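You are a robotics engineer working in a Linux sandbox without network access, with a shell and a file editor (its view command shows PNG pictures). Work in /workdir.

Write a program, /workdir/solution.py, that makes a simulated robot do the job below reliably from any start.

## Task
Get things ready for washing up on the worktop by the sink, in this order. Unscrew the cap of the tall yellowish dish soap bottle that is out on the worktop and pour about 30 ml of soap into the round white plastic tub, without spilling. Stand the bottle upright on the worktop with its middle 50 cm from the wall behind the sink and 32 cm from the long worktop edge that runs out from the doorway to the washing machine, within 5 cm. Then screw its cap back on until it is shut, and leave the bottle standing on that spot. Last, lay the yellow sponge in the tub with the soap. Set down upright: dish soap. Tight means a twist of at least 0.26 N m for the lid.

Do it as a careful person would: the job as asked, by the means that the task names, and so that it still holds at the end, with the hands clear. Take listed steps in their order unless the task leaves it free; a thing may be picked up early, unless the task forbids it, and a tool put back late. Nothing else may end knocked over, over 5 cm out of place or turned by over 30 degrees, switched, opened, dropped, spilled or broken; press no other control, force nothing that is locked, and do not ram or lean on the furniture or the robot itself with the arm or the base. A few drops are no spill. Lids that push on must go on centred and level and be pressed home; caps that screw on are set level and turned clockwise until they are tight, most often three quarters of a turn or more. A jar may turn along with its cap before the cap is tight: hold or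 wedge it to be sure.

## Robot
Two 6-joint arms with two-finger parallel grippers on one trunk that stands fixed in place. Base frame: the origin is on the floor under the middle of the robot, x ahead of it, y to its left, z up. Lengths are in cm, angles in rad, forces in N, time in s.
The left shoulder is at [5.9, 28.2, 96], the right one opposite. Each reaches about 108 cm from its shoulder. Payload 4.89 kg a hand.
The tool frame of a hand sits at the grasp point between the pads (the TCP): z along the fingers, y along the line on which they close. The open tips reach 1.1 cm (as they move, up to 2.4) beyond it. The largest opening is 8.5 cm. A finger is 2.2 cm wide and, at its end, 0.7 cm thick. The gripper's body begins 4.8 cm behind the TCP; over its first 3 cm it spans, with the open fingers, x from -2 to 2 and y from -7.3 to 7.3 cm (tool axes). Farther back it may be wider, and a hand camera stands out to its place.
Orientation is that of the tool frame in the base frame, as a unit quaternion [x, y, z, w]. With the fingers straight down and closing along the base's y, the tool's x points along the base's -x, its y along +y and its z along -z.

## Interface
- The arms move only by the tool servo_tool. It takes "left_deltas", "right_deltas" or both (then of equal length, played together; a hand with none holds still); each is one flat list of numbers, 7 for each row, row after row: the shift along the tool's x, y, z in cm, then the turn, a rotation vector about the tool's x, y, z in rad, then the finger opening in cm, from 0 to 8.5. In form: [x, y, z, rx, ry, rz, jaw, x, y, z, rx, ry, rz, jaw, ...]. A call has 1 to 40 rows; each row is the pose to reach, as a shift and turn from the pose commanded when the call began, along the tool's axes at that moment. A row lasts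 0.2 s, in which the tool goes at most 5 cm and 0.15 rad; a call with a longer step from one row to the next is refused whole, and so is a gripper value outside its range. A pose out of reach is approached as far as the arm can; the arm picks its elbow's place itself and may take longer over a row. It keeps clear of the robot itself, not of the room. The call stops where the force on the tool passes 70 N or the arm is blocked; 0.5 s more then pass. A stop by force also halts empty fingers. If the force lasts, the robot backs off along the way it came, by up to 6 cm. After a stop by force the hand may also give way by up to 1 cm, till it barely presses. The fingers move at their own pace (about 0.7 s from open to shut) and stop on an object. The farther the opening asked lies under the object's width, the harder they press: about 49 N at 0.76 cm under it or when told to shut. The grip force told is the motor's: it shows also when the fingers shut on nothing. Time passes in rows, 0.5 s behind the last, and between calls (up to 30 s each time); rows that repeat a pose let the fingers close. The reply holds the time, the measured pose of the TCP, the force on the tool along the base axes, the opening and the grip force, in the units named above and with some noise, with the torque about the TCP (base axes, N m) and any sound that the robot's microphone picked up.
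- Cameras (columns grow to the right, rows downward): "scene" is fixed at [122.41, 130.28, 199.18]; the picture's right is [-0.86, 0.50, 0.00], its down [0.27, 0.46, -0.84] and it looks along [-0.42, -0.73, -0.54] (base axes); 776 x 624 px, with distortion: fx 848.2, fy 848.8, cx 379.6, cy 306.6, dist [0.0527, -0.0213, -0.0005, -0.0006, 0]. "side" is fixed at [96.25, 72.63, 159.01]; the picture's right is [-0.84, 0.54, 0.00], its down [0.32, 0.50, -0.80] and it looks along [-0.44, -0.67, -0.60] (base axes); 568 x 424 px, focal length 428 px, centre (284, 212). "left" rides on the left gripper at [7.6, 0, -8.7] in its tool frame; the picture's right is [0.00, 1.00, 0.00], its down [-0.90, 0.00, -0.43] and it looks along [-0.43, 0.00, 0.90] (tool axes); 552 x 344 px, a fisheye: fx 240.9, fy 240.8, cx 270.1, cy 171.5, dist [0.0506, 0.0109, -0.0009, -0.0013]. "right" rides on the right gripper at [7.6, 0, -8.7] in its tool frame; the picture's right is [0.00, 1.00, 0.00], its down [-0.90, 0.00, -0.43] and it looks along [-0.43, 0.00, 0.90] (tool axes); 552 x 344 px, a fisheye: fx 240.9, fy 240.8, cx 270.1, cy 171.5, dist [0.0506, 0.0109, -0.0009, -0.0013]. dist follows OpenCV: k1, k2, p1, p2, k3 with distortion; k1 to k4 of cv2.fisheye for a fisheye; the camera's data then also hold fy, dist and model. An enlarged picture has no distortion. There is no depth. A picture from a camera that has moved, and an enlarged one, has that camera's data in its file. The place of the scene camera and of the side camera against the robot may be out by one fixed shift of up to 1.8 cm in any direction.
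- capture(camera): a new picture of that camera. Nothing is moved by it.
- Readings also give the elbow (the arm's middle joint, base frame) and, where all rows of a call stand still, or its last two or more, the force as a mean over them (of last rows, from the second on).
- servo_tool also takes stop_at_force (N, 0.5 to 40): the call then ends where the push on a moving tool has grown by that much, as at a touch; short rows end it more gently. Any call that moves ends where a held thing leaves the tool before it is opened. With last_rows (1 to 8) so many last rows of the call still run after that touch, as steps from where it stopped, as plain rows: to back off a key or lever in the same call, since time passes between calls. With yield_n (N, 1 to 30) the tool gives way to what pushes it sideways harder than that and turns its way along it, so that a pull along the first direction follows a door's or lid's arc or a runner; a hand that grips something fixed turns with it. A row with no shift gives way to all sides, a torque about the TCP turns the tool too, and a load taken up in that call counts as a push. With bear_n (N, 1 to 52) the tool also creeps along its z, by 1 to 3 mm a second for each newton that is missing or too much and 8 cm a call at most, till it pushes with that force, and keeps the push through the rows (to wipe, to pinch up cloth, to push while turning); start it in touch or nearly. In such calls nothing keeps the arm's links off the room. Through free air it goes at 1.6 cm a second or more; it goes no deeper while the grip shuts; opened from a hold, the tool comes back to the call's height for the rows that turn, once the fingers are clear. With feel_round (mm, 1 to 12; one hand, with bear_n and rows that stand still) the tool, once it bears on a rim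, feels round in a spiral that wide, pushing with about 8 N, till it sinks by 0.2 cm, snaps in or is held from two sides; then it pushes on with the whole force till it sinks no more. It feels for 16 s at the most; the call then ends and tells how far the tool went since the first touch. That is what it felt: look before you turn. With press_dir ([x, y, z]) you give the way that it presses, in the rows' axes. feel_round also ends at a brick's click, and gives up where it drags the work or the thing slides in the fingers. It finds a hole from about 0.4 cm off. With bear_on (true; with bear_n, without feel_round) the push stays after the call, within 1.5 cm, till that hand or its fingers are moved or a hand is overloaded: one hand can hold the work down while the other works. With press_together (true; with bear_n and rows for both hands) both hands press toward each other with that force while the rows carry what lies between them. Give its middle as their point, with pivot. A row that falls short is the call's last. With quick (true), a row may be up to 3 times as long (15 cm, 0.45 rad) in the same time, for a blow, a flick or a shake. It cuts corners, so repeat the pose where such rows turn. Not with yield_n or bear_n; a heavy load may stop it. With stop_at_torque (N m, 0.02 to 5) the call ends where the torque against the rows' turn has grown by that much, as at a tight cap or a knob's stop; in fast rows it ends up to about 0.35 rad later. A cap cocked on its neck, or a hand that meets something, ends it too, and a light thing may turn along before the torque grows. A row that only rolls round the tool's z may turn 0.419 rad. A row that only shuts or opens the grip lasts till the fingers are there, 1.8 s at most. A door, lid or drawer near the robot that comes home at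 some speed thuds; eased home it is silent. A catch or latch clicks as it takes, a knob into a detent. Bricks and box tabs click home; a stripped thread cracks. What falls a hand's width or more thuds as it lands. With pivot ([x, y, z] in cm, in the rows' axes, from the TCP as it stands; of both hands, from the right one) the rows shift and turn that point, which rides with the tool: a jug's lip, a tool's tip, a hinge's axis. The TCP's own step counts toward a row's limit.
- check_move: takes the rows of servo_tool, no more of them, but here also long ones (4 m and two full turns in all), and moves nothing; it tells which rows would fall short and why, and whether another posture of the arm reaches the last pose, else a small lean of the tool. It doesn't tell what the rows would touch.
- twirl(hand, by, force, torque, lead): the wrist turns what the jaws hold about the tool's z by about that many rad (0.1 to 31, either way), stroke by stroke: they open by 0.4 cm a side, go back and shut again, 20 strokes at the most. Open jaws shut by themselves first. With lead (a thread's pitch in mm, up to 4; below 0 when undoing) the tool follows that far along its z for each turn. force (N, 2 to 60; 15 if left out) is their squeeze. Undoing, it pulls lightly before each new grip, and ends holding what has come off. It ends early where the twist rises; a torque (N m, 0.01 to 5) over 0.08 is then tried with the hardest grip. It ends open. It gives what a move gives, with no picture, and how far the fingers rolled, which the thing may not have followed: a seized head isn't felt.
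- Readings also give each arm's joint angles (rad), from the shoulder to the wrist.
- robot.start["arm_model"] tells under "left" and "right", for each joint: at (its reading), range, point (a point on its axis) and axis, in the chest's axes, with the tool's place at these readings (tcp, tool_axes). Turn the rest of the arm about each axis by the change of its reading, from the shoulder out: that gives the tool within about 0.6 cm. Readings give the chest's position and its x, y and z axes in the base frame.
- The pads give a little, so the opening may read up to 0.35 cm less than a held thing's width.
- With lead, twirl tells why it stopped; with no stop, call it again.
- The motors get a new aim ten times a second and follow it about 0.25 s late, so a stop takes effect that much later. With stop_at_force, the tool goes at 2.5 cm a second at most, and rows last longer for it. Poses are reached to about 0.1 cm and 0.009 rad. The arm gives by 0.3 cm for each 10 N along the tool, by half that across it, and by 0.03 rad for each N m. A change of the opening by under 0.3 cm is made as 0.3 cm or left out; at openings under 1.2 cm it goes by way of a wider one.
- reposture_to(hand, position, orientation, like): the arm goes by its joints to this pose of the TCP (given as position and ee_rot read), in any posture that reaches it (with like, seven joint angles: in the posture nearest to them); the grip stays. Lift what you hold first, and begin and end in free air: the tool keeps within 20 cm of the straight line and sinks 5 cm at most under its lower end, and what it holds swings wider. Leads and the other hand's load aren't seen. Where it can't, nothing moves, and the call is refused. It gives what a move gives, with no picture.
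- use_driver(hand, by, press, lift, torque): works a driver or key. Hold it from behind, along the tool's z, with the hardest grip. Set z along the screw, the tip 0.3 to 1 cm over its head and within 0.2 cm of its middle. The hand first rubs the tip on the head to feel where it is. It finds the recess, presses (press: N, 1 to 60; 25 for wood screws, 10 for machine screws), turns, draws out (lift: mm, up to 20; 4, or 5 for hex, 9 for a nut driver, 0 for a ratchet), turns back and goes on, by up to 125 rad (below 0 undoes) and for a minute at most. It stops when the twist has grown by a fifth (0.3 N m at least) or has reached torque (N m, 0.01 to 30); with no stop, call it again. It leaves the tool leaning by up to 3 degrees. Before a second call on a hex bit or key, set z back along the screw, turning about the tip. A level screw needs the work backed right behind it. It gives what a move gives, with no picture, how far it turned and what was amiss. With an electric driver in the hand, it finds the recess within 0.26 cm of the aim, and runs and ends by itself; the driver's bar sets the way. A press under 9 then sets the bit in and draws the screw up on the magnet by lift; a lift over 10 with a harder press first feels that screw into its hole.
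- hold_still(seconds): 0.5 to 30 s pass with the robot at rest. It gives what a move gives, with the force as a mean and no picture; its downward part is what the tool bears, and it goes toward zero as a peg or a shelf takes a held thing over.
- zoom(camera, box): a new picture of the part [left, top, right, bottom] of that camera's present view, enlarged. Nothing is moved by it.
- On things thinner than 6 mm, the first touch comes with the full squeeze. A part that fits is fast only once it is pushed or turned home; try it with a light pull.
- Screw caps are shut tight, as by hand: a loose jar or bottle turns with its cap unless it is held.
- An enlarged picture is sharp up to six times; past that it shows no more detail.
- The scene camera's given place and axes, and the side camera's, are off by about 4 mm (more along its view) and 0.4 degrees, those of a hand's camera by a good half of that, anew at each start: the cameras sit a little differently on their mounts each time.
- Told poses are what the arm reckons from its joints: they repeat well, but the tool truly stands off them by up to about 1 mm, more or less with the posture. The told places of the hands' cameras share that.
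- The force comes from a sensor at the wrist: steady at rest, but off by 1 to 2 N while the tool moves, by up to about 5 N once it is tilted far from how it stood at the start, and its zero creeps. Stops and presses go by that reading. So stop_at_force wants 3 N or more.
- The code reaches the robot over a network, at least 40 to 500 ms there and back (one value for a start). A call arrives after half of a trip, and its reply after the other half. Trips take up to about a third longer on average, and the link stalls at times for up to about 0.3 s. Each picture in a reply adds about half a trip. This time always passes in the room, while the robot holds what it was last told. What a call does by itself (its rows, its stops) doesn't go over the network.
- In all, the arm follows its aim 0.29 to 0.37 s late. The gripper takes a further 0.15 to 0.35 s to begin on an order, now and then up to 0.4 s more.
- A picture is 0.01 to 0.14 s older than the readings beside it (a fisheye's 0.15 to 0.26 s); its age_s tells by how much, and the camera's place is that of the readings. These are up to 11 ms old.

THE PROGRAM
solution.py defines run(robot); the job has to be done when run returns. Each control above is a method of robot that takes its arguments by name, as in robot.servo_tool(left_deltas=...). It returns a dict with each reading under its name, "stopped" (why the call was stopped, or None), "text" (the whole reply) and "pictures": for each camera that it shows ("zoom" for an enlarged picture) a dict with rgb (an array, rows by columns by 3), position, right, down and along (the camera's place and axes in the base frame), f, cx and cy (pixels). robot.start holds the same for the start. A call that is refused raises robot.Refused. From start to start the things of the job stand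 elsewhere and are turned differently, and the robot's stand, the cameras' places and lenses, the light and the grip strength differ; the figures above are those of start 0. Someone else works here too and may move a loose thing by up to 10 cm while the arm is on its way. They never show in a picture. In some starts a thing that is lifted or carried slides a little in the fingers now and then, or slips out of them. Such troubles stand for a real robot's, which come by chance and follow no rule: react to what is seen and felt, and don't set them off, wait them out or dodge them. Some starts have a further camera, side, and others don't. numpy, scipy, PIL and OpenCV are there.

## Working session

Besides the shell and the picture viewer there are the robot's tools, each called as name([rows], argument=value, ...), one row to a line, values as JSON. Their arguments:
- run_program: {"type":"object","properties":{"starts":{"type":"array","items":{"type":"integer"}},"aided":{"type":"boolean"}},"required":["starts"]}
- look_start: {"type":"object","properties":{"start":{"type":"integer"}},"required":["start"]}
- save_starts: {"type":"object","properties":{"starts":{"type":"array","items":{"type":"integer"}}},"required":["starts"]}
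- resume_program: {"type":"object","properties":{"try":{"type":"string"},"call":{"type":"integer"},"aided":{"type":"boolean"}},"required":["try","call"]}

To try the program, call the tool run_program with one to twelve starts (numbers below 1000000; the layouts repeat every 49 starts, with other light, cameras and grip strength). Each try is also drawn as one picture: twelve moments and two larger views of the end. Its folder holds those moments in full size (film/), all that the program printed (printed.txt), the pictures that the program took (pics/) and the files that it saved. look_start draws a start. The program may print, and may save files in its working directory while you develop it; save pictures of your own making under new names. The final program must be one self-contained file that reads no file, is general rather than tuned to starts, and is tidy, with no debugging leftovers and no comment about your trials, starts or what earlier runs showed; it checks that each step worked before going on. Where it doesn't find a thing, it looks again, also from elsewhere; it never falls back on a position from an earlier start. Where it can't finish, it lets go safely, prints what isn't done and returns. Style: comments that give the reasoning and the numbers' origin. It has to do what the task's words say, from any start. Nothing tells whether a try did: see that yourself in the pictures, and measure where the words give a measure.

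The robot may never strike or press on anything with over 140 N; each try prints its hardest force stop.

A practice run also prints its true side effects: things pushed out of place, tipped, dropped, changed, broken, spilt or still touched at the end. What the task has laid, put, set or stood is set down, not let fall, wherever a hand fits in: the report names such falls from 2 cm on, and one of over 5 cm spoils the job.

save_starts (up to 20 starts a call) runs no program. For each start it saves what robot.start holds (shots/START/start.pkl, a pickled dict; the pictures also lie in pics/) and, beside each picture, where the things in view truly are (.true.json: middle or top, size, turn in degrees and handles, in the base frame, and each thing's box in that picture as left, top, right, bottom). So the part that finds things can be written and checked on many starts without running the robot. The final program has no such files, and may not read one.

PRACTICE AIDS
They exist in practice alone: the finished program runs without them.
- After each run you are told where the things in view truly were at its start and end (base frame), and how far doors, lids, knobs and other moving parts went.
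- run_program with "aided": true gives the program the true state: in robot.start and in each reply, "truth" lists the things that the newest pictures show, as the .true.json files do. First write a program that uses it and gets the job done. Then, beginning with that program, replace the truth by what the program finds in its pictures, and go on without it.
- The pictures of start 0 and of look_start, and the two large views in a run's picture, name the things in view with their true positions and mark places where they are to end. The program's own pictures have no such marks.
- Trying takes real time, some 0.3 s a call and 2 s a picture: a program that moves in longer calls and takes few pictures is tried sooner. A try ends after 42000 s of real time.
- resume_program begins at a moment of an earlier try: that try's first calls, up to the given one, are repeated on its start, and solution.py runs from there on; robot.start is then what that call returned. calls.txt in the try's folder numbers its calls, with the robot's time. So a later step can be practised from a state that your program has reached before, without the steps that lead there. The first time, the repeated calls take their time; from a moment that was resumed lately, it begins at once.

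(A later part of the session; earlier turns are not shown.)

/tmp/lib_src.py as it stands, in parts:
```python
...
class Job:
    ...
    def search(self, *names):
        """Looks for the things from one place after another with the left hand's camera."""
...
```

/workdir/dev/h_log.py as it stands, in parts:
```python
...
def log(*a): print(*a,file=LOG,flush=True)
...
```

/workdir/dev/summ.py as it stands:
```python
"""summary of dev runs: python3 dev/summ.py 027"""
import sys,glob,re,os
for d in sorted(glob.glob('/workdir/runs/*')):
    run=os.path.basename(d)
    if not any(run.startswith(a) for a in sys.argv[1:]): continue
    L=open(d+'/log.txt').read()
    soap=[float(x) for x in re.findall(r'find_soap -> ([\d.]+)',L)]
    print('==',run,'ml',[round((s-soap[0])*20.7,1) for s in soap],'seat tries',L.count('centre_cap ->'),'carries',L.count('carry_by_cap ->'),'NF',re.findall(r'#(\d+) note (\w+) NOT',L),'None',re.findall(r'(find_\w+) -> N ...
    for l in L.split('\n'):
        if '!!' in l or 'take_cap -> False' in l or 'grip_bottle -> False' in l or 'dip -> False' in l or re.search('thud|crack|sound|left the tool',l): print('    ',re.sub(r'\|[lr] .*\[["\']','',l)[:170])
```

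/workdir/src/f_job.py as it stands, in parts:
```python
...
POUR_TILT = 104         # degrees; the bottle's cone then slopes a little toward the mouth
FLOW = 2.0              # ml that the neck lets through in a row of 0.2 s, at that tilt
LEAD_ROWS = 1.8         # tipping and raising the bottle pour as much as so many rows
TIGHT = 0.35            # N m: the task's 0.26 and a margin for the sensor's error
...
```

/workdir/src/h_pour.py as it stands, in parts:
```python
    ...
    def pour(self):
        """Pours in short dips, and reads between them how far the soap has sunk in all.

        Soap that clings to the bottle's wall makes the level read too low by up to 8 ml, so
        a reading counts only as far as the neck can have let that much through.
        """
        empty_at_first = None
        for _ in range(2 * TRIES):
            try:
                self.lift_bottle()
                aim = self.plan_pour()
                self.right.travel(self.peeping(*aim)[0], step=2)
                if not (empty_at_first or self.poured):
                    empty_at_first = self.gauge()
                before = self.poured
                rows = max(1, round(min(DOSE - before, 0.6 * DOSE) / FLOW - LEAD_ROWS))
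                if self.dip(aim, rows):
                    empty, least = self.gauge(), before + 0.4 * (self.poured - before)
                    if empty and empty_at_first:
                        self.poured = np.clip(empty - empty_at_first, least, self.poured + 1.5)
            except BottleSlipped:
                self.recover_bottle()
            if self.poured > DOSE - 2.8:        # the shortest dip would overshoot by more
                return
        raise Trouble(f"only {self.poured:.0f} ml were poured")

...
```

```bash
cd /workdir && sed -i 's/^FLOW = 2.0              #/FLOW = 1.85             #/; s/^LEAD_ROWS = 1.8 /LEAD_ROWS = 1.9 /' src/f_job.py && sed -i 's/self.poured + 1.5)/self.poured + 2)/' src/h_pour.py && grep -n "^FLOW\|^LEAD" src/f_job.py && bash dev/mk.sh | grep -cE "Trouble|Error"; python3 dev/make.py dev/h_log.py dev/h_all.py
```

```text
15:FLOW = 1.85             # ml that the neck lets through in a row of 0.2 s, at that tilt
16:LEAD_ROWS = 1.9         # tipping and raising the bottle pour as much as so many rows
0
```

run_program(starts=[166,168,169,172,174,175,176,177,179,180,181,182], aided=true)

```text
start 166: the program ran to its end; ended at 417 s after 174 calls; force stops 0; side effects: none; picture: runs/034_start166/film.png
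truly, at the start (base frame, cm): dish soap middle [78.9, 34.3, 101.0], turned -117.0 degrees; food tub middle [60.2, 7.5, 93.5], turned -108.0 degrees; sink side worktop top [74.0, -4.0, 90.0], turned 180.0 degrees; sponge middle [65.0, -33.5, 93.0]; lid middle [78.9, 34.3, 111.5], turned -117.0 degrees
truly, at the end (base frame, cm): dish soap middle [80.1, 4.7, 101.0], turned -153.0 degrees; food tub middle [60.2, 7.5, 93.5], turned -107.0 degrees; sink side worktop top [74.0, -4.0, 90.0], turned 180.0 degrees; sponge middle [60.3, 7.5, 92.7]; cleaning cloth middle [63.4, -31.9, 90.7], its own corners [[73.4, -20.6, 90.4], [71.0, -26.3, 90.8], [61.6, -42.4, 90.2], [71.8, -41.3, 90.3]], 60% lying open
truly, parts that move: coffee mill crank turns from 0 (shut) to 360 (open) degrees: -0 at the start, -0 to -0 on the way, -0 at the end; citrus press lever turns from 0 (shut) to 76 (open) degrees: -0 at the start, -0 to -0 on the way, -0 at the end; coffee mill drawer slides from 0 (shut) to 75 (open) mm: -0 at the start, -0 to -0 on the way, -0 at the end; bread grater crank turns from 0 (shut) to 360 (open) degrees: -0 at the start, -0 to -0 on the way, -0 at the end; spray trigger turns from 0 (shut) to 20 (open) degrees: -0 at the start, -0 to -0 on the way, -0 at the end
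Done, with 29 ml poured.

start 168: the program ran to its end; ended at 398 s after 172 calls; force stops 0; side effects: none; picture: runs/034_start168/film.png
truly, at the start (base frame, cm): dish soap middle [70.5, 33.2, 101.0], turned 87.0 degrees; food tub middle [81.0, -8.2, 93.5], turned -174.0 degrees; sink side worktop top [74.0, -4.0, 90.0], turned 180.0 degrees; sponge middle [65.0, -33.5, 93.0]; lid middle [70.5, 33.2, 111.5], turned 87.0 degrees; cleaning cloth middle [63.5, -31.9, 90.7], its own corners [[73.4, -20.7, 90.4], [71.1, -26.3, 90.8], [61.7, -42.4, 90.2], [71.9, -41.3, 90.3]], 60% lying open
truly, at the end (base frame, cm): dish soap middle [80.7, 5.1, 101.0], turned 21.0 degrees; food tub middle [80.4, -8.3, 93.5], turned -174.0 degrees; sink side worktop top [74.0, -4.0, 90.0], turned 180.0 degrees; sponge middle [80.4, -8.3, 92.9]; cleaning cloth middle [63.3, -32.0, 90.7], its own corners [[73.4, -20.6, 90.4], [70.9, -26.3, 90.8], [61.5, -42.4, 90.2], [71.7, -41.4, 90.3]], 60% lying open
truly, parts that move: coffee mill crank turns from 0 (shut) to 360 (open) degrees: -0 at the start, -0 to -0 on the way, -0 at the end; citrus press lever turns from 0 (shut) to 76 (open) degrees: -0 at the start, -0 to -0 on the way, -0 at the end; coffee mill drawer slides from 0 (shut) to 75 (open) mm: -0 at the start, -0 to -0 on the way, -0 at the end; bread grater crank turns from 0 (shut) to 360 (open) degrees: -0 at the start, -0 to -0 on the way, -0 at the end; spray trigger turns from 0 (shut) to 20 (open) degrees: -0 at the start, -0 to -0 on the way, -0 at the end
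Done, with 28 ml poured.

start 169: the program ran to its end; ended at 387 s after 172 calls; force stops 0; side effects: none; picture: runs/034_start169/film.png
truly, at the start (base frame, cm): dish soap middle [60.6, 31.2, 101.0], turned 0.0 degrees; food tub middle [85.9, -4.5, 93.5], turned -113.0 degrees; sink side worktop top [74.0, 1.0, 90.0], turned 180.0 degrees; sponge middle [65.0, -28.5, 93.0]; lid middle [60.6, 31.2, 111.5], turned 0.0 degrees; cleaning cloth middle [63.5, -26.9, 90.7], its own corners [[73.4, -15.7, 90.4], [71.1, -21.3, 90.8], [61.7, -37.4, 90.2], [71.9, -36.3, 90.3]], 60% lying open; full kitchen roll middle [79.2, -30.5, 100.7], turned 180.0 degrees
truly, at the end (base frame, cm): dish soap middle [80.2, 10.4, 101.0], turned 33.0 degrees; food tub middle [85.4, -4.1, 93.5], turned -111.0 degrees; sink side worktop top [74.0, 1.0, 90.0], turned 180.0 degrees; sponge middle [85.4, -4.1, 93.5]; cleaning cloth middle [63.5, -26.9, 90.7], its own corners [[73.4, -15.6, 90.4], [71.0, -21.2, 90.8], [61.7, -37.4, 90.2], [71.8, -36.3, 90.3]], 60% lying open
truly, parts that move: coffee mill crank turns from 0 (shut) to 360 (open) degrees: -0 at the start, -0 to -0 on the way, -0 at the end; coffee mill drawer slides from 0 (shut) to 75 (open) mm: -0 at the start, -0 to -0 on the way, -0 at the end; citrus press lever turns from 0 (shut) to 76 (open) degrees: -0 at the start, -0 to -0 on the way, -0 at the end; bread grater crank turns from 0 (shut) to 360 (open) degrees: -0 at the start, -0 to -0 on the way, -0 at the end; spray trigger turns from 0 (shut) to 20 (open) degrees: -0 at the start, -0 to -0 on the way, -0 at the end
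Done, with 31 ml poured.

start 172: the program ran to its end; ended at 393 s after 182 calls; force stops 0; side effects: none; picture: runs/034_start172/film.png
truly, at the start (base frame, cm): dish soap middle [70.2, 40.8, 101.0], turned -100.0 degrees; food tub middle [87.7, -3.7, 93.5], turned 110.0 degrees; sink side worktop top [79.0, 1.0, 90.0], turned 180.0 degrees; sponge middle [70.0, -28.5, 93.0]; cleaning cloth middle [68.5, -26.9, 90.7], its own corners [[78.4, -15.7, 90.4], [76.1, -21.3, 90.8], [66.7, -37.4, 90.2], [76.9, -36.4, 90.3]], 60% lying open; lid middle [70.2, 40.8, 111.5], turned -100.0 degrees
truly, at the end (base frame, cm): dish soap middle [85.0, 10.3, 101.0], turned -157.0 degrees; food tub middle [87.4, -3.7, 93.5], turned 111.0 degrees; sink side worktop top [79.0, 1.0, 90.0], turned 180.0 degrees; sponge middle [87.4, -3.7, 92.8]; cleaning cloth middle [68.4, -26.9, 90.7], its own corners [[78.4, -15.6, 90.4], [75.9, -21.3, 90.8], [66.5, -37.4, 90.2], [76.7, -36.3, 90.3]], 60% lying open
truly, parts that move: coffee mill crank turns from 0 (shut) to 360 (open) degrees: -0 at the start, -0 to -0 on the way, -0 at the end; coffee mill drawer slides from 0 (shut) to 75 (open) mm: -0 at the start, -0 to -0 on the way, -0 at the end; citrus press lever turns from 0 (shut) to 76 (open) degrees: -0 at the start, -0 to -0 on the way, -0 at the end; bread grater crank turns from 0 (shut) to 360 (open) degrees: -0 at the start, -0 to -0 on the way, -0 at the end; spray trigger turns from 0 (shut) to 20 (open) degrees: -0 at the start, -0 to -0 on the way, -0 at the end
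Done, with 29 ml poured.

start 174: the program ran to its end; ended at 439 s after 182 calls; force stops 0; side effects: none; picture: runs/034_start174/film.png
truly, at the start (base frame, cm): dish soap middle [66.5, 59.3, 101.0], turned -138.0 degrees; food tub middle [54.6, 17.5, 93.5], turned -30.0 degrees; sink side worktop top [74.0, 6.0, 90.0], turned 180.0 degrees; sponge middle [65.0, -23.5, 93.0]; lid middle [66.5, 59.3, 111.5], turned -138.0 degrees
truly, at the end (base frame, cm): dish soap middle [80.0, 15.3, 101.0], turned -154.0 degrees; food tub middle [54.8, 17.8, 93.5], turned -27.0 degrees; sink side worktop top [74.0, 6.0, 90.0], turned 180.0 degrees; sponge middle [54.8, 17.8, 92.6]; cleaning cloth middle [63.4, -21.9, 90.7], its own corners [[73.4, -10.6, 90.4], [70.9, -16.2, 90.8], [61.5, -32.4, 90.2], [71.7, -31.3, 90.3]], 60% lying open
truly, parts that move: coffee mill crank turns from 0 (shut) to 360 (open) degrees: -0 at the start, -0 to -0 on the way, -0 at the end; coffee mill drawer slides from 0 (shut) to 75 (open) mm: -0 at the start, -0 to -0 on the way, -0 at the end; citrus press lever turns from 0 (shut) to 76 (open) degrees: -0 at the start, -0 to -0 on the way, -0 at the end; bread grater crank turns from 0 (shut) to 360 (open) degrees: -0 at the start, -0 to -0 on the way, -0 at the end; spray trigger turns from 0 (shut) to 20 (open) degrees: -0 at the start, -0 to -0 on the way, -0 at the end
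Done, with 28 ml poured.

start 175: the program ran to its end; ended at 395 s after 176 calls; force stops 0; side effects: none; picture: runs/034_start175/film.png
truly, at the start (base frame, cm): dish soap middle [79.4, 31.8, 101.0], turned -6.0 degrees; food tub middle [66.8, -2.6, 93.5], turned -90.0 degrees; sink side worktop top [74.0, 1.0, 90.0], turned 180.0 degrees; sponge middle [65.0, -28.5, 93.0]
truly, at the end (base frame, cm): dish soap middle [80.4, 10.1, 101.0], turned 22.0 degrees; food tub middle [66.8, -2.4, 93.5], turned -92.0 degrees; sink side worktop top [74.0, 1.0, 90.0], turned 180.0 degrees; sponge middle [66.8, -2.4, 92.6]; cleaning cloth middle [63.9, -27.0, 90.7], its own corners [[73.7, -15.5, 90.4], [71.4, -21.3, 90.8], [61.8, -37.4, 90.2], [72.3, -36.3, 90.3]], 60% lying open
truly, parts that move: coffee mill crank turns from 0 (shut) to 360 (open) degrees: -0 at the start, -0 to -0 on the way, -0 at the end; citrus press lever turns from 0 (shut) to 76 (open) degrees: -0 at the start, -0 to -0 on the way, -0 at the end; coffee mill drawer slides from 0 (shut) to 75 (open) mm: -0 at the start, -0 to -0 on the way, -0 at the end; spray trigger turns from 0 (shut) to 20 (open) degrees: -0 at the start, -0 to -0 on the way, -0 at the end
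Done, with 31 ml poured.

start 176: the program ran to its end; ended at 446 s after 202 calls; force stops 0; side effects: none; picture: runs/034_start176/film.png
truly, at the start (base frame, cm): dish soap middle [72.6, 31.8, 101.0], turned -21.0 degrees; food tub middle [63.9, 4.0, 93.5], turned -4.0 degrees; sink side worktop top [79.0, 1.0, 90.0], turned 180.0 degrees; sponge middle [70.0, -28.5, 93.0]; lid middle [72.6, 31.8, 111.5], turned -21.0 degrees
truly, at the end (base frame, cm): dish soap middle [84.7, 10.0, 101.0], turned 24.0 degrees; food tub middle [63.9, 4.5, 93.5], turned -4.0 degrees; sink side worktop top [79.0, 1.0, 90.0], turned 180.0 degrees; sponge middle [63.9, 4.5, 92.7]; cleaning cloth middle [68.5, -26.9, 90.7], its own corners [[78.4, -15.6, 90.4], [76.0, -21.2, 90.8], [66.7, -37.4, 90.2], [76.9, -36.3, 90.3]], 60% lying open
truly, parts that move: coffee mill crank turns from 0 (shut) to 360 (open) degrees: -0 at the start, -0 to -0 on the way, -0 at the end; citrus press lever turns from 0 (shut) to 76 (open) degrees: -0 at the start, -0 to -0 on the way, -0 at the end; coffee mill drawer slides from 0 (shut) to 75 (open) mm: -0 at the start, -0 to -0 on the way, -0 at the end; bread grater crank turns from 0 (shut) to 360 (open) degrees: -0 at the start, -0 to -0 on the way, -0 at the end; spray trigger turns from 0 (shut) to 20 (open) degrees: -0 at the start, -0 to -0 on the way, -0 at the end
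Done, with 28 ml poured.

start 177: the program ran to its end; ended at 390 s after 176 calls; force stops 0; side effects: none; picture: runs/034_start177/film.png
truly, at the start (base frame, cm): dish soap middle [76.1, 48.7, 101.0], turned 116.0 degrees; food tub middle [70.9, -6.4, 93.5], turned -110.0 degrees; sink side worktop top [79.0, -4.0, 90.0], turned 180.0 degrees; sponge middle [70.0, -33.5, 93.0]; lid middle [76.1, 48.7, 111.5], turned 116.0 degrees
truly, at the end (base frame, cm): dish soap middle [84.0, 5.3, 101.0], turned 13.0 degrees; food tub middle [70.7, -6.1, 93.5], turned -111.0 degrees; sink side worktop top [79.0, -4.0, 90.0], turned 180.0 degrees; sponge middle [70.8, -6.1, 92.6]; cleaning cloth middle [68.5, -31.9, 90.7], its own corners [[78.4, -20.6, 90.4], [76.1, -26.2, 90.8], [66.7, -42.4, 90.2], [76.9, -41.3, 90.3]], 60% lying open
truly, parts that move: coffee mill crank turns from 0 (shut) to 360 (open) degrees: -0 at the start, -0 to -0 on the way, -0 at the end; coffee mill drawer slides from 0 (shut) to 75 (open) mm: -0 at the start, -0 to -0 on the way, -0 at the end; citrus press lever turns from 0 (shut) to 76 (open) degrees: -0 at the start, -0 to -0 on the way, -0 at the end; bread grater crank turns from 0 (shut) to 360 (open) degrees: -0 at the start, -0 to -0 on the way, -0 at the end; spray trigger turns from 0 (shut) to 20 (open) degrees: -0 at the start, -0 to -0 on the way, -0 at the end
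Done, with 30 ml poured.

start 179: the program ran to its end; ended at 407 s after 172 calls; force stops 0; side effects: none; picture: runs/034_start179/film.png
truly, at the start (base frame, cm): dish soap middle [72.5, 34.5, 101.0], turned -38.0 degrees; food tub middle [60.2, 1.8, 93.5], turned 15.0 degrees; sink side worktop top [74.0, 1.0, 90.0], turned 180.0 degrees; sponge middle [65.0, -28.5, 93.0]; cleaning cloth middle [63.5, -26.9, 90.7], its own corners [[73.4, -15.7, 90.4], [71.1, -21.3, 90.8], [61.7, -37.4, 90.2], [71.9, -36.3, 90.3]], 60% lying open; full kitchen roll middle [79.2, -30.5, 100.7], turned 180.0 degrees
truly, at the end (base frame, cm): dish soap middle [80.1, 10.2, 101.0], turned 20.0 degrees; food tub middle [60.3, 1.5, 93.5], turned 17.0 degrees; sink side worktop top [74.0, 1.0, 90.0], turned 180.0 degrees; sponge middle [60.2, 1.5, 92.7]; cleaning cloth middle [63.5, -26.9, 90.7], its own corners [[73.4, -15.6, 90.4], [71.1, -21.2, 90.8], [61.7, -37.4, 90.2], [71.9, -36.3, 90.3]], 60% lying open
truly, parts that move: coffee mill crank turns from 0 (shut) to 360 (open) degrees: -0 at the start, -0 to -0 on the way, -0 at the end; citrus press lever turns from 0 (shut) to 76 (open) degrees: -0 at the start, -0 to -0 on the way, -0 at the end; coffee mill drawer slides from 0 (shut) to 75 (open) mm: -0 at the start, -0 to -0 on the way, -0 at the end; bread grater crank turns from 0 (shut) to 360 (open) degrees: -0 at the start, -0 to -0 on the way, -0 at the end; spray trigger turns from 0 (shut) to 20 (open) degrees: -0 at the start, -0 to -0 on the way, -0 at the end
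Done, with 29 ml poured.

start 180: the program ran to its end; ended at 401 s after 175 calls; force stops 0; side effects: none; picture: runs/034_start180/film.png
truly, at the start (base frame, cm): dish soap middle [60.3, 52.7, 101.0], turned 30.0 degrees; food tub middle [63.2, -6.5, 93.5], turned -51.0 degrees; sink side worktop top [74.0, 1.0, 90.0], turned 180.0 degrees; sponge middle [65.0, -28.5, 93.0]; lid middle [60.3, 52.7, 111.5], turned 30.0 degrees
truly, at the end (base frame, cm): dish soap middle [79.8, 10.6, 101.0], turned 18.0 degrees; food tub middle [63.1, -6.2, 93.5], turned -51.0 degrees; sink side worktop top [74.0, 1.0, 90.0], turned 180.0 degrees; sponge middle [63.1, -6.2, 92.7]; cleaning cloth middle [63.7, -27.0, 90.7], its own corners [[73.5, -15.5, 90.4], [71.2, -21.3, 90.8], [61.7, -37.4, 90.2], [72.1, -36.3, 90.3]], 60% lying open
truly, parts that move: coffee mill crank turns from 0 (shut) to 360 (open) degrees: -0 at the start, -0 to -0 on the way, -0 at the end; coffee mill drawer slides from 0 (shut) to 75 (open) mm: -0 at the start, -0 to -0 on the way, -0 at the end; bread grater crank turns from 0 (shut) to 360 (open) degrees: -0 at the start, -0 to -0 on the way, -0 at the end; citrus press lever turns from 0 (shut) to 76 (open) degrees: -0 at the start, -0 to -0 on the way, -0 at the end; spray trigger turns from 0 (shut) to 20 (open) degrees: -0 at the start, -0 to -0 on the way, -0 at the end
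Done, with 31 ml poured.

start 181: the program ran to its end; ended at 381 s after 176 calls; force stops 0; side effects: none; picture: runs/034_start181/film.png
truly, at the start (base frame, cm): dish soap middle [61.5, 46.7, 101.0], turned -91.0 degrees; food tub middle [66.2, -0.3, 93.5], turned 169.0 degrees; sink side worktop top [74.0, 6.0, 90.0], turned -180.0 degrees; sponge middle [65.0, -23.5, 93.0]; lid middle [61.5, 46.7, 111.5], turned -92.0 degrees; cleaning cloth middle [63.5, -21.9, 90.7], its own corners [[73.4, -10.6, 90.4], [71.1, -16.3, 90.8], [61.8, -32.3, 90.2], [71.9, -31.3, 90.3]], 60% lying open
truly, at the end (base frame, cm): dish soap middle [80.3, 15.1, 101.0], turned -172.0 degrees; food tub middle [66.3, 0.1, 93.5], turned 169.0 degrees; sink side worktop top [74.0, 6.0, 90.0], turned -180.0 degrees; sponge middle [66.2, 0.1, 92.7]; cleaning cloth middle [63.5, -21.9, 90.7], its own corners [[73.4, -10.6, 90.4], [71.0, -16.2, 90.8], [61.7, -32.3, 90.2], [71.9, -31.3, 90.3]], 60% lying open
truly, parts that move: coffee mill crank turns from 0 (shut) to 360 (open) degrees: -0 at the start, -0 to -0 on the way, -0 at the end; coffee mill drawer slides from 0 (shut) to 75 (open) mm: -0 at the start, -0 to -0 on the way, -0 at the end; citrus press lever turns from 0 (shut) to 76 (open) degrees: -0 at the start, -0 to -0 on the way, -0 at the end; bread grater crank turns from 0 (shut) to 360 (open) degrees: -0 at the start, -0 to -0 on the way, -0 at the end; spray trigger turns from 0 (shut) to 20 (open) degrees: -0 at the start, -0 to -0 on the way, -0 at the end
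Done, with 30 ml poured.

start 182: the program ran to its end; ended at 432 s after 172 calls; force stops 0; side effects: none; picture: runs/034_start182/film.png
truly, at the start (base frame, cm): dish soap middle [63.1, 37.6, 101.0], turned -48.0 degrees; food tub middle [59.1, 0.5, 93.5], turned 123.0 degrees; sink side worktop top [74.0, -4.0, 90.0], turned 180.0 degrees; sponge middle [65.0, -33.5, 93.0]; lid middle [63.1, 37.6, 111.5], turned -48.0 degrees
truly, at the end (base frame, cm): dish soap middle [79.8, 5.1, 101.0], turned -153.0 degrees; food tub middle [59.0, 1.2, 93.5], turned 124.0 degrees; sink side worktop top [74.0, -4.0, 90.0], turned 180.0 degrees; sponge middle [59.0, 1.2, 92.6]; cleaning cloth middle [63.4, -32.0, 90.7], its own corners [[73.4, -20.6, 90.4], [71.0, -26.4, 90.8], [61.6, -42.4, 90.2], [71.8, -41.4, 90.3]], 60% lying open
truly, parts that move: coffee mill crank turns from 0 (shut) to 360 (open) degrees: -0 at the start, -0 to -0 on the way, -0 at the end; coffee mill drawer slides from 0 (shut) to 75 (open) mm: -0 at the start, -0 to -0 on the way, -0 at the end; citrus press lever turns from 0 (shut) to 76 (open) degrees: -0 at the start, -0 to -0 on the way, -0 at the end; bread grater crank turns from 0 (shut) to 360 (open) degrees: -0 at the start, -0 to -0 on the way, -0 at the end; spray trigger turns from 0 (shut) to 20 (open) degrees: -0 at the start, -0 to -0 on the way, -0 at the end
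Done, with 29 ml poured.
```

```bash
cd /workdir; python3 dev/summ.py 034
```

```text
== 034_start166 ml [0.0, 17.4, 29.0] seat tries 1 carries 1 NF [('169', 'bottle')] None [] tight ['True'] settle ['True']
== 034_start168 ml [0.0, 18.2, 28.2] seat tries 1 carries 1 NF [('167', 'bottle')] None [] tight ['True'] settle ['True']
== 034_start169 ml [0.0, 19.5, 30.6] seat tries 1 carries 1 NF [('167', 'bottle')] None [] tight ['True'] settle ['True']
== 034_start172 ml [0.0, 19.0, 29.4] seat tries 2 carries 1 NF [('158', 'tub'), ('159', 'tub'), ('177', 'bottle')] None [] tight ['True'] settle ['True']
== 034_start174 ml [0.0, 20.3, 27.7] seat tries 2 carries 1 NF [('6', 'bottle'), ('10', 'bottle'), ('177', 'bottle')] None [] tight ['True'] settle ['True']
== 034_start175 ml [0.0, 17.8, 30.6] seat tries 1 carries 1 NF [('6', 'bottle'), ('10', 'bottle'), ('171', 'bottle')] None [] tight ['True'] settle ['True']
== 034_start176 ml [0.0, 18.2, 27.7] seat tries 4 carries 1 NF [('197', 'bottle')] None [] tight ['True'] settle ['True']
== 034_start177 ml [0.0, 19.5, 29.8] seat tries 1 carries 1 NF [('6', 'bottle'), ('10', 'bottle'), ('171', 'bottle')] None [] tight ['True'] settle ['True']
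== 034_start179 ml [0.0, 18.2, 28.6] seat tries 1 carries 1 NF [] None [] tight ['True'] settle ['True']
== 034_start180 ml [0.0, 19.5, 31.0] seat tries 1 carries 1 NF [('12', 'tub'), ('13', 'tub'), ('170', 'bottle')] None [] tight ['True'] settle ['True']
== 034_start181 ml [0.0, 18.6, 29.8] seat tries 2 carries 1 NF [('171', 'bottle')] None [] tight ['True'] settle ['True']
== 034_start182 ml [0.0, 18.2, 28.6] seat tries 1 carries 1 NF [('167', 'bottle')] None [] tight ['True'] settle ['True']
```

```bash
cd /workdir && for s in 176 172; do echo == $s; sed -n '/pick_cap ->/,/tighten ->/p' runs/034_start$s/log.txt | grep -v "regrip\|~lid" | cut -c1-150 | sed 's/|r .*g[0-9.]* //' | head -$([ $s = 176 ] && echo 62 || echo 30); done
```

```text
== 176
#102 222s pick_cap -> (np.True_, np.float64(0.3490658503988659))
   #103 230.4 |l [81.48, 16.01, 117.52] F[-0.6, -0.5, 0.4] T[0.06, -0.07, 0.05] w3.14 g51.0 
   #104 232.2 |l [84.07, 9.82, 117.5] F[-0.6, -0.8, 0.7] T[0.12, -0.05, 0.06] w3.14 g51.5 
   #105 234.7 |l [83.98, 9.51, 116.05] F[-0.2, -0.4, 0.8] T[0.04, 0.01, 0.03] w3.14 g50.6 
      find_round -> [ 84.67  10.16 110.17] [-0.9  0.5]
      find_round -> [ 84.64   9.67 114.01] [0.3 1.7]
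   #107 237.3 |l [83.99, 9.94, 116.07] F[0.4, -0.7, 0.9] T[0.09, 0.09, 0.06] w3.14 g50.8 
      find_round -> [ 84.7   10.15 110.18] [-0.9  0.5]
      find_round -> [ 84.66  10.11 114.04] [-0.4  1. ]
#108 237s centre_cap -> (array([ 84.66,  10.11, 114.04]), np.float64(3.8539932752236297))
   #109 240.0 |l [83.99, 9.96, 115.08] F[0.0, -0.6, 1.1] T[0.07, 0.05, 0.06] w3.14 g50.5 
   #110 241.8 |l [84.02, 9.92, 114.67] F[-0.3, -0.8, 1.7] T[0.1, 0.01, 0.05] w3.14 g50.6 |r [84.46, 9.66, 102.32] F[0.2, 1.5, 0.8] T[-0.02, -0.03, -0.
   #111 243.2 |l [83.97, 9.98, 116.09] F[-0.2, 0.0, 0.9] T[0.0, 0.02, 0.01] w3.14 g50.7 
      find_round -> [ 84.7   10.14 110.15] [-1.1  0.5]
      find_round -> [ 84.63  10.13 114.04] [0.4 1.6]
#112 243s centre_cap -> (array([ 84.63,  10.13, 114.04]), np.float64(3.8847970831476317))
   #113 246.0 |l [83.97, 9.98, 115.1] F[0.1, -0.9, 1.3] T[0.12, 0.07, 0.07] w3.14 g51.4 
   #114 247.7 |l [83.94, 9.99, 114.68] F[0.0, -0.4, 2.7] T[0.03, 0.05, 0.03] w3.14 g50.9 |r [84.45, 9.66, 102.32] F[-0.1, 1.2, 0.8] T[-0.03, -0.03, -0
   #115 249.1 |l [84.01, 9.95, 116.04] F[0.1, -0.3, 0.8] T[0.03, 0.04, 0.01] w3.14 g50.4 
      find_round -> [ 84.69  10.14 110.18] [-0.8  0.5]
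      find_round -> [ 84.66  10.11 114.02] [0.4 1.6]
#116 249s centre_cap -> (array([ 84.66,  10.11, 114.02]), np.float64(3.835923210627655))
   #117 252.2 |l [84.0, 9.96, 115.12] F[-0.3, -0.5, 1.4] T[0.06, 0.03, 0.03] w3.14 g50.4 
   #118 254.1 |l [83.95, 9.97, 114.69] F[0.0, -0.8, 2.0] T[0.08, 0.0, 0.05] w3.14 g51.5 |r [84.45, 9.66, 102.32] F[-0.2, 1.4, 0.3] T[-0.02, -0.08, -0.
   #119 255.4 |l [84.04, 9.94, 116.08] F[0.0, -0.5, 0.9] T[0.06, 0.04, 0.03] w3.14 g51.3 
   #120 256.4 |l [84.04, 9.94, 117.45] F[-0.1, -0.7, 0.9] T[0.09, 0.02, 0.04] w3.14 g50.3 
#120 256s seat_cap -> None
   #121 263.7 |l [82.07, 26.82, 94.64] F[-0.4, -0.6, 0.8] T[0.09, -0.03, 0.04] w3.14 g50.6 
   #122 266.7 |l [82.05, 26.8, 92.69] F[-0.5, -0.4, 1.3] T[0.06, -0.03, 0.05] w3.14 g50.5 |r [84.46, 9.66, 102.32] F[0.0, 1.1, 0.0] T[0.01, -0.13, -0.
   #123 268.4 |l [82.04, 26.8, 92.69] F[-0.7, -0.5, 1.0] T[0.07, -0.06, 0.05] w6.53 g0.1 
   #124 270.0 |l [80.08, 27.23, 98.31] F[0.1, -1.0, 0.7] T[0.15, 0.02, 0.05] w6.53 g0.0 
   #125 note cap err [-0.06 -0.05  0.  ] [82.54 26.65 90.8 ] [0. 0. 1.]
#125 270s put_cap_down -> None
   #126 271.4 |l [80.05, 27.11, 98.29] F[-0.4, -0.6, 0.8] T[0.09, -0.03, 0.05] w6.53 g0.0 
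   #127 note cap err [-0.1  -0.04  0.  ] [82.5  26.66 90.8 ] [0. 0. 1.]
#127 271s hover -> None
   #128 272.8 |l [79.93, 27.16, 98.29] F[-0.4, -1.0, 0.6] T[0.14, -0.05, 0.07] w6.53 g0.1 
   #129 276.0 |l [81.9, 26.74, 92.64] F[-0.2, -0.9, 0.7] T[0.12, -0.01, 0.07] w6.53 g0.1 
   #130 note cap err [-0.1   0.01  0.  ] [82.5  26.71 90.8 ] [0. 0. 1.]
   #131 277.4 |l [81.95, 26.85, 92.66] F[-0.5, -0.7, 0.9] T[0.1, -0.04, 0.07] w6.53 g0.0 
   #132 279.3 |l [81.95, 26.84, 92.66] F[-0.5, -0.7, 1.0] T[0.09, -0.06, 0.07] w3.14 g50.2 
#132 279s take_cap -> True
   #133 281.1 |l [81.9, 26.84, 95.65] F[-0.4, -1.0, 0.6] T[0.15, -0.05, 0.06] w3.14 g50.6 
#133 281s lift_cap -> None
#133 281s pick_cap -> (np.True_, np.float64(0.3490658503988659))
   #134 287.9 |l [83.91, 9.81, 117.53] F[-0.5, -0.6, 0.7] T[0.08, -0.05, 0.06] w3.14 g50.2 
   #135 290.4 |l [83.96, 9.5, 116.04] F[-0.2, -0.8, 0.9] T[0.1, 0.01, 0.06] w3.14 g50.9 
      find_round -> [ 84.7   10.15 110.17] [-0.8  0.5]
      find_round -> [ 84.78   9.7  114.01] [-0.6  1.6]
   #137 292.9 |l [83.88, 9.99, 115.99] F[-0.1, -0.6, 0.9] T[0.07, 0.01, 0.04] w3.14 g51.4 
      find_round -> [ 84.7   10.13 110.18] [-0.9  0.4]
      find_round -> [ 84.69  10.18 113.99] [-0.4  1.7]
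#138 293s centre_cap -> (array([ 84.69,  10.18, 113.99]), np.float64(3.801969719650458))
   #139 295.3 |l [83.86, 10.0, 115.17] F[-0.1, -0.3, 0.9] T[0.04, 0.03, 0.04] w3.14 g50.3 
   #140 297.9 |l [83.88, 9.98, 113.73] F[0.7, -0.6, 2.1] T[0.01, 0.05, 0.05] w3.14 g50.8 |r [84.45, 9.66, 102.32] F[-0.6, 1.6, 0.1] T[0.01, -0.05, -0.
#140 298s seat_cap -> [ 84.69  10.18 111.73]
   #141 304.6 |l [84.22, 10.84, 113.64] F[-0.7, -2.6, 0.3] T[0.07, -0.19, 0.11] w3.14 g51.0 
   #142 306.2 |l [84.22, 10.82, 113.64] F[-1.2, -0.9, 0.3] T[0.11, -0.19, 0.08] w4.64 g0.0 
   #143 309.6 |l [84.13, 10.02, 113.18] F[-0.2, -0.3, 1.1] T[0.02, 0.02, 0.03] w4.64 g0.0 
   #144 311.3 |l [84.14, 10.04, 113.18] F[0.0, -0.4, 1.3] T[0.02, 0.03, 0.03] w3.17 g50.9 
   #145 318.1 |l [84.38, 10.58, 113.07] F[-2.1, -1.6, 0.4] T[-0.08, -0.22, 0.09] w3.17 g51.5 
   #146 319.8 |l [84.39, 10.61, 113.09] F[-1.1, -1.0, 0.0] T[0.11, -0.17, 0.08] w4.64 g0.1 
== 172
#102 206s pick_cap -> (np.True_, np.float64(0.3490658503988659))
   #103 214.3 |l [80.51, 19.76, 115.62] F[0.1, 1.5, -0.5] T[-0.2, -0.05, -0.07] w3.16 g49.4 
   #104 217.0 |l [84.3, 10.42, 117.29] F[-0.8, 1.4, 0.0] T[-0.2, -0.13, -0.03] w3.16 g49.5 
   #105 219.5 |l [84.53, 10.28, 116.07] F[-0.4, 1.0, -0.2] T[-0.15, -0.11, -0.05] w3.16 g50.1 
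      find_round -> [ 84.81  10.13 110.3 ] [-0.1 -0.9]
      find_round -> [ 85.14  10.38 114.15] [-0.2  0.9]
   #107 222.1 |l [84.15, 9.98, 116.07] F[-0.1, 1.0, 0.0] T[-0.15, -0.04, -0.05] w3.16 g49.5 
      find_round -> [ 84.84  10.17 110.31] [-0.2 -0.8]
      find_round -> [ 84.79  10.11 114.15] [-0.1  0.8]
#108 222s centre_cap -> (array([ 84.79,  10.11, 114.15]), np.float64(3.836661014989417))
   #109 224.6 |l [84.15, 9.99, 115.13] F[-0.1, 1.2, 0.4] T[-0.18, -0.04, -0.05] w3.16 g49.7 
   #110 226.3 |l [84.1, 10.01, 114.71] F[0.0, 1.1, 1.2] T[-0.18, -0.07, -0.06] w3.16 g49.6 |r [84.97, 10.33, 102.35] F[-0.4, 3.1, -4.6] T[0.17, -0.63,
   #111 227.6 |l [84.22, 9.99, 116.02] F[0.3, 0.8, -0.6] T[-0.13, -0.03, -0.04] w3.16 g49.7 
      find_round -> [ 84.83  10.19 110.3 ] [-0.1 -0.7]
      find_round -> [ 84.84  10.13 114.07] [0.1 0.8]
#112 228s centre_cap -> (array([ 84.84,  10.13, 114.07]), np.float64(3.7742048871214564))
   #113 230.3 |l [84.18, 10.01, 115.21] F[0.0, 1.5, 0.4] T[-0.23, -0.02, -0.06] w3.16 g50.5 
   #114 232.7 |l [84.18, 10.01, 113.75] F[0.3, 1.2, 1.1] T[-0.13, -0.06, -0.05] w3.16 g49.9 |r [84.96, 10.31, 102.35] F[-0.6, 2.9, -4.4] T[0.1, -0.72,
#114 233s seat_cap -> [ 84.84  10.13 111.8 ]
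   #115 239.4 |l [84.49, 10.72, 113.68] F[-0.2, 3.4, 0.3] T[0.19, 0.04, 0.07] w3.16 g49.4 
   #116 240.9 |l [84.49, 10.72, 113.68] F[0.1, 0.5, -0.1] T[-0.07, 0.0, 0.0] w4.64 g0.0 
   #117 244.3 |l [84.35, 9.98, 113.35] F[-0.1, 1.3, -0.2] T[-0.19, -0.07, -0.06] w4.64 g0.1 
   #118 246.0 |l [84.33, 9.98, 113.35] F[-0.3, 1.9, 1.0] T[-0.08, -0.06, -0.01] w3.12 g47.6 
   #119 252.7 |l [84.53, 10.64, 113.27] F[0.1, 3.4, 0.1] T[0.17, 0.09, 0.06] w3.12 g48.3 
   #120 254.2 |l [84.51, 10.59, 113.26] F[-0.1, 1.0, -0.4] T[-0.16, -0.05, 0.0] w4.6 g0.0 
   #121 257.6 |l [84.31, 9.97, 113.22] F[-0.1, 0.9, 0.1] T[-0.15, -0.05, -0.04] w4.6 g0.1 
   #122 259.1 |l [84.3, 10.0, 113.22] F[-0.4, 1.6, 0.3] T[-0.1, -0.07, -0.03] w3.12 g49.2 
   #123 265.8 |l [84.56, 10.62, 113.16] F[0.6, 2.6, -0.5] T[-0.02, 0.03, 0.04] w3.12 g49.8 
   #124 267.3 |l [84.56, 10.63, 113.16] F[0.0, 0.8, -0.6] T[-0.14, -0.06, 0.02] w4.6 g0.1 
   #125 270.6 |l [84.35, 10.04, 113.17] F[0.1, 1.1, -0.5] T[-0.16, -0.07, -0.04] w4.6 g0.1 
```

```bash
cd /workdir && cat > dev/t_seat.py <<'E'
import sys,re,glob,os,numpy as np
rows=[]
for d in sorted(glob.glob('/workdir/runs/*')):
    run=os.path.basename(d)
    if not any(run.startswith(a) for a in sys.argv[1:]): continue
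    L=open(d+'/log.txt').read().split('\n')
    az=None
    for i,l in enumerate(L):
        m=re.search(r'plan_stand -> .*float64\((.*?)\)',l)
        if m: az=float(m[1])
        m=re.search(r'~dish soap now \[.*?\] (\S+)',l)
        if m: yaw=np.radians(float(m[1]))
        if 'centre_cap -> (' in l:
            f=[np.array(re.sub(r'[\[\]]',' ',x.split('->')[1]).split(),float) for x in L[i-2:i]]
            ok=any('seat_cap -> [' in x for x in L[i+1:i+7] ) and not any('centre_cap' in x for x in L[i+1:i+6])
            a=(yaw+np.pi/2)%np.pi-np.pi/2;e=np.array([[np.cos(a),np.sin(a)],[-np.sin(a),np.cos(a)]])
            rows.append((ok,*(e@(f[1][:2]-f[0][:2])),*(e@f[0][3:]),*(e@f[1][3:]),np.degrees(a),run))
for r in sorted(rows,key=lambda r:r[1]): print('ok  ' if r[0] else 'FAIL','off %5.2f %5.2f necklean %4.1f %4.1f caplean %4.1f %4.1f az %3.0f'%r[1:8],r[8])
E
python3 dev/t_seat.py 019 027 028 034
```

```text
FAIL off -0.09 -0.04 necklean -0.8 -0.5 caplean -0.7  0.9 az  10 019_start24
FAIL off -0.08 -0.01 necklean -0.5 -0.3 caplean -0.9  0.3 az  26 034_start174
ok   off -0.07 -0.01 necklean -0.4  0.7 caplean  0.3  1.8 az  13 019_start51
ok   off -0.07 -0.06 necklean -0.8 -0.4 caplean -0.3  0.9 az  10 019_start24
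FAIL off -0.07 -0.03 necklean -0.5 -0.6 caplean  0.2  0.8 az  24 034_start172
FAIL off -0.07  0.02 necklean -0.8  0.9 caplean  1.0  1.3 az  24 034_start176
FAIL off -0.07 -0.04 necklean -0.8 -0.4 caplean -0.4  0.9 az  10 019_start24
ok   off -0.06 -0.01 necklean -0.6  0.3 caplean  1.3  1.3 az  22 034_start168
FAIL off -0.05  0.02 necklean -0.5  0.6 caplean  1.1  0.3 az  24 027_start114
FAIL off -0.05 -0.02 necklean -0.6  0.8 caplean  0.0  1.1 az  24 034_start176
ok   off -0.05  0.05 necklean -0.2  0.3 caplean  0.6  0.3 az  19 019_start15
FAIL off -0.05 -0.03 necklean -0.7 -0.3 caplean  0.2  0.5 az   9 034_start181
ok   off -0.04  0.05 necklean -0.5  0.4 caplean  0.3  0.5 az  12 027_start111
FAIL off -0.04 -0.02 necklean -0.5  0.8 caplean  1.0  1.3 az  24 034_start176
ok   off -0.04 -0.05 necklean -0.5 -0.3 caplean -0.5  0.3 az  26 034_start174
ok   off -0.03 -0.04 necklean -1.1  0.6 caplean  0.7  1.2 az  23 027_start108
ok   off -0.02  0.10 necklean -0.7  0.9 caplean -0.3  1.5 az  31 019_start23
ok   off -0.02 -0.00 necklean -0.6 -0.1 caplean  0.6  1.1 az  23 034_start175
ok   off -0.02  0.07 necklean -0.3  1.5 caplean  0.5  1.1 az  27 019_start31
ok   off -0.02 -0.05 necklean -0.6  0.4 caplean  0.2  0.8 az  13 034_start177
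ok   off -0.02 -0.04 necklean -0.5  0.3 caplean  0.7  1.6 az  27 034_start182
ok   off -0.02  0.03 necklean -0.4  0.6 caplean  0.2 -0.3 az  27 034_start166
ok   off -0.02 -0.04 necklean -0.4 -0.2 caplean -0.1  0.7 az   9 034_start181
ok   off -0.02  0.05 necklean -1.0  0.4 caplean  0.1  0.8 az  19 034_start180
ok   off -0.02 -0.06 necklean -0.4 -0.6 caplean  0.4  0.7 az  24 034_start172
ok   off -0.01 -0.01 necklean -0.8 -0.1 caplean  0.5  1.0 az  22 027_start115
ok   off -0.00  0.01 necklean -0.4  1.3 caplean  0.7  0.9 az  26 019_start26
ok   off -0.00  0.02 necklean -0.4  0.0 caplean  0.5  1.1 az  16 027_start103
ok   off -0.00  0.03 necklean -0.8  0.1 caplean  0.2  0.0 az  15 027_start101
FAIL off -0.00  0.07 necklean -0.1  1.3 caplean  0.5  1.1 az  26 019_start26
ok   off  0.00  0.00 necklean -0.7 -1.1 caplean  0.5  0.9 az  21 019_start11
ok   off  0.00  0.07 necklean -0.5  0.7 caplean  0.8  1.8 az  18 027_start112
ok   off  0.00 -0.01 necklean -0.4 -0.4 caplean  1.4  1.1 az  34 034_start169
ok   off  0.01  0.07 necklean -0.3  0.8 caplean  1.0  1.4 az  31 028_start6
ok   off  0.01  0.02 necklean -0.6  0.7 caplean  0.0 -0.2 az  24 027_start114
ok   off  0.01 -0.00 necklean -0.3 -0.1 caplean  0.2  0.5 az  18 028_start110
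ok   off  0.01 -0.00 necklean -0.7  0.3 caplean  0.8  1.1 az  15 027_start102
ok   off  0.01  0.05 necklean -0.7  0.7 caplean  0.3  1.7 az  24 034_start176
FAIL off  0.02  0.03 necklean -0.2 -0.3 caplean  0.3  0.4 az  18 028_start110
ok   off  0.02 -0.00 necklean -0.5 -0.7 caplean -0.4  1.9 az  29 028_start106
ok   off  0.03 -0.01 necklean -0.8 -0.2 caplean  0.2  1.3 az  21 034_start179
ok   off  0.03  0.06 necklean -0.5  0.0 caplean  0.9  1.7 az  26 019_start1
ok   off  0.04  0.00 necklean -0.7 -0.5 caplean -0.6  0.3 az  26 028_start118
ok   off  0.05  0.06 necklean -0.2  0.5 caplean -0.5 -0.4 az  23 027_start105
```

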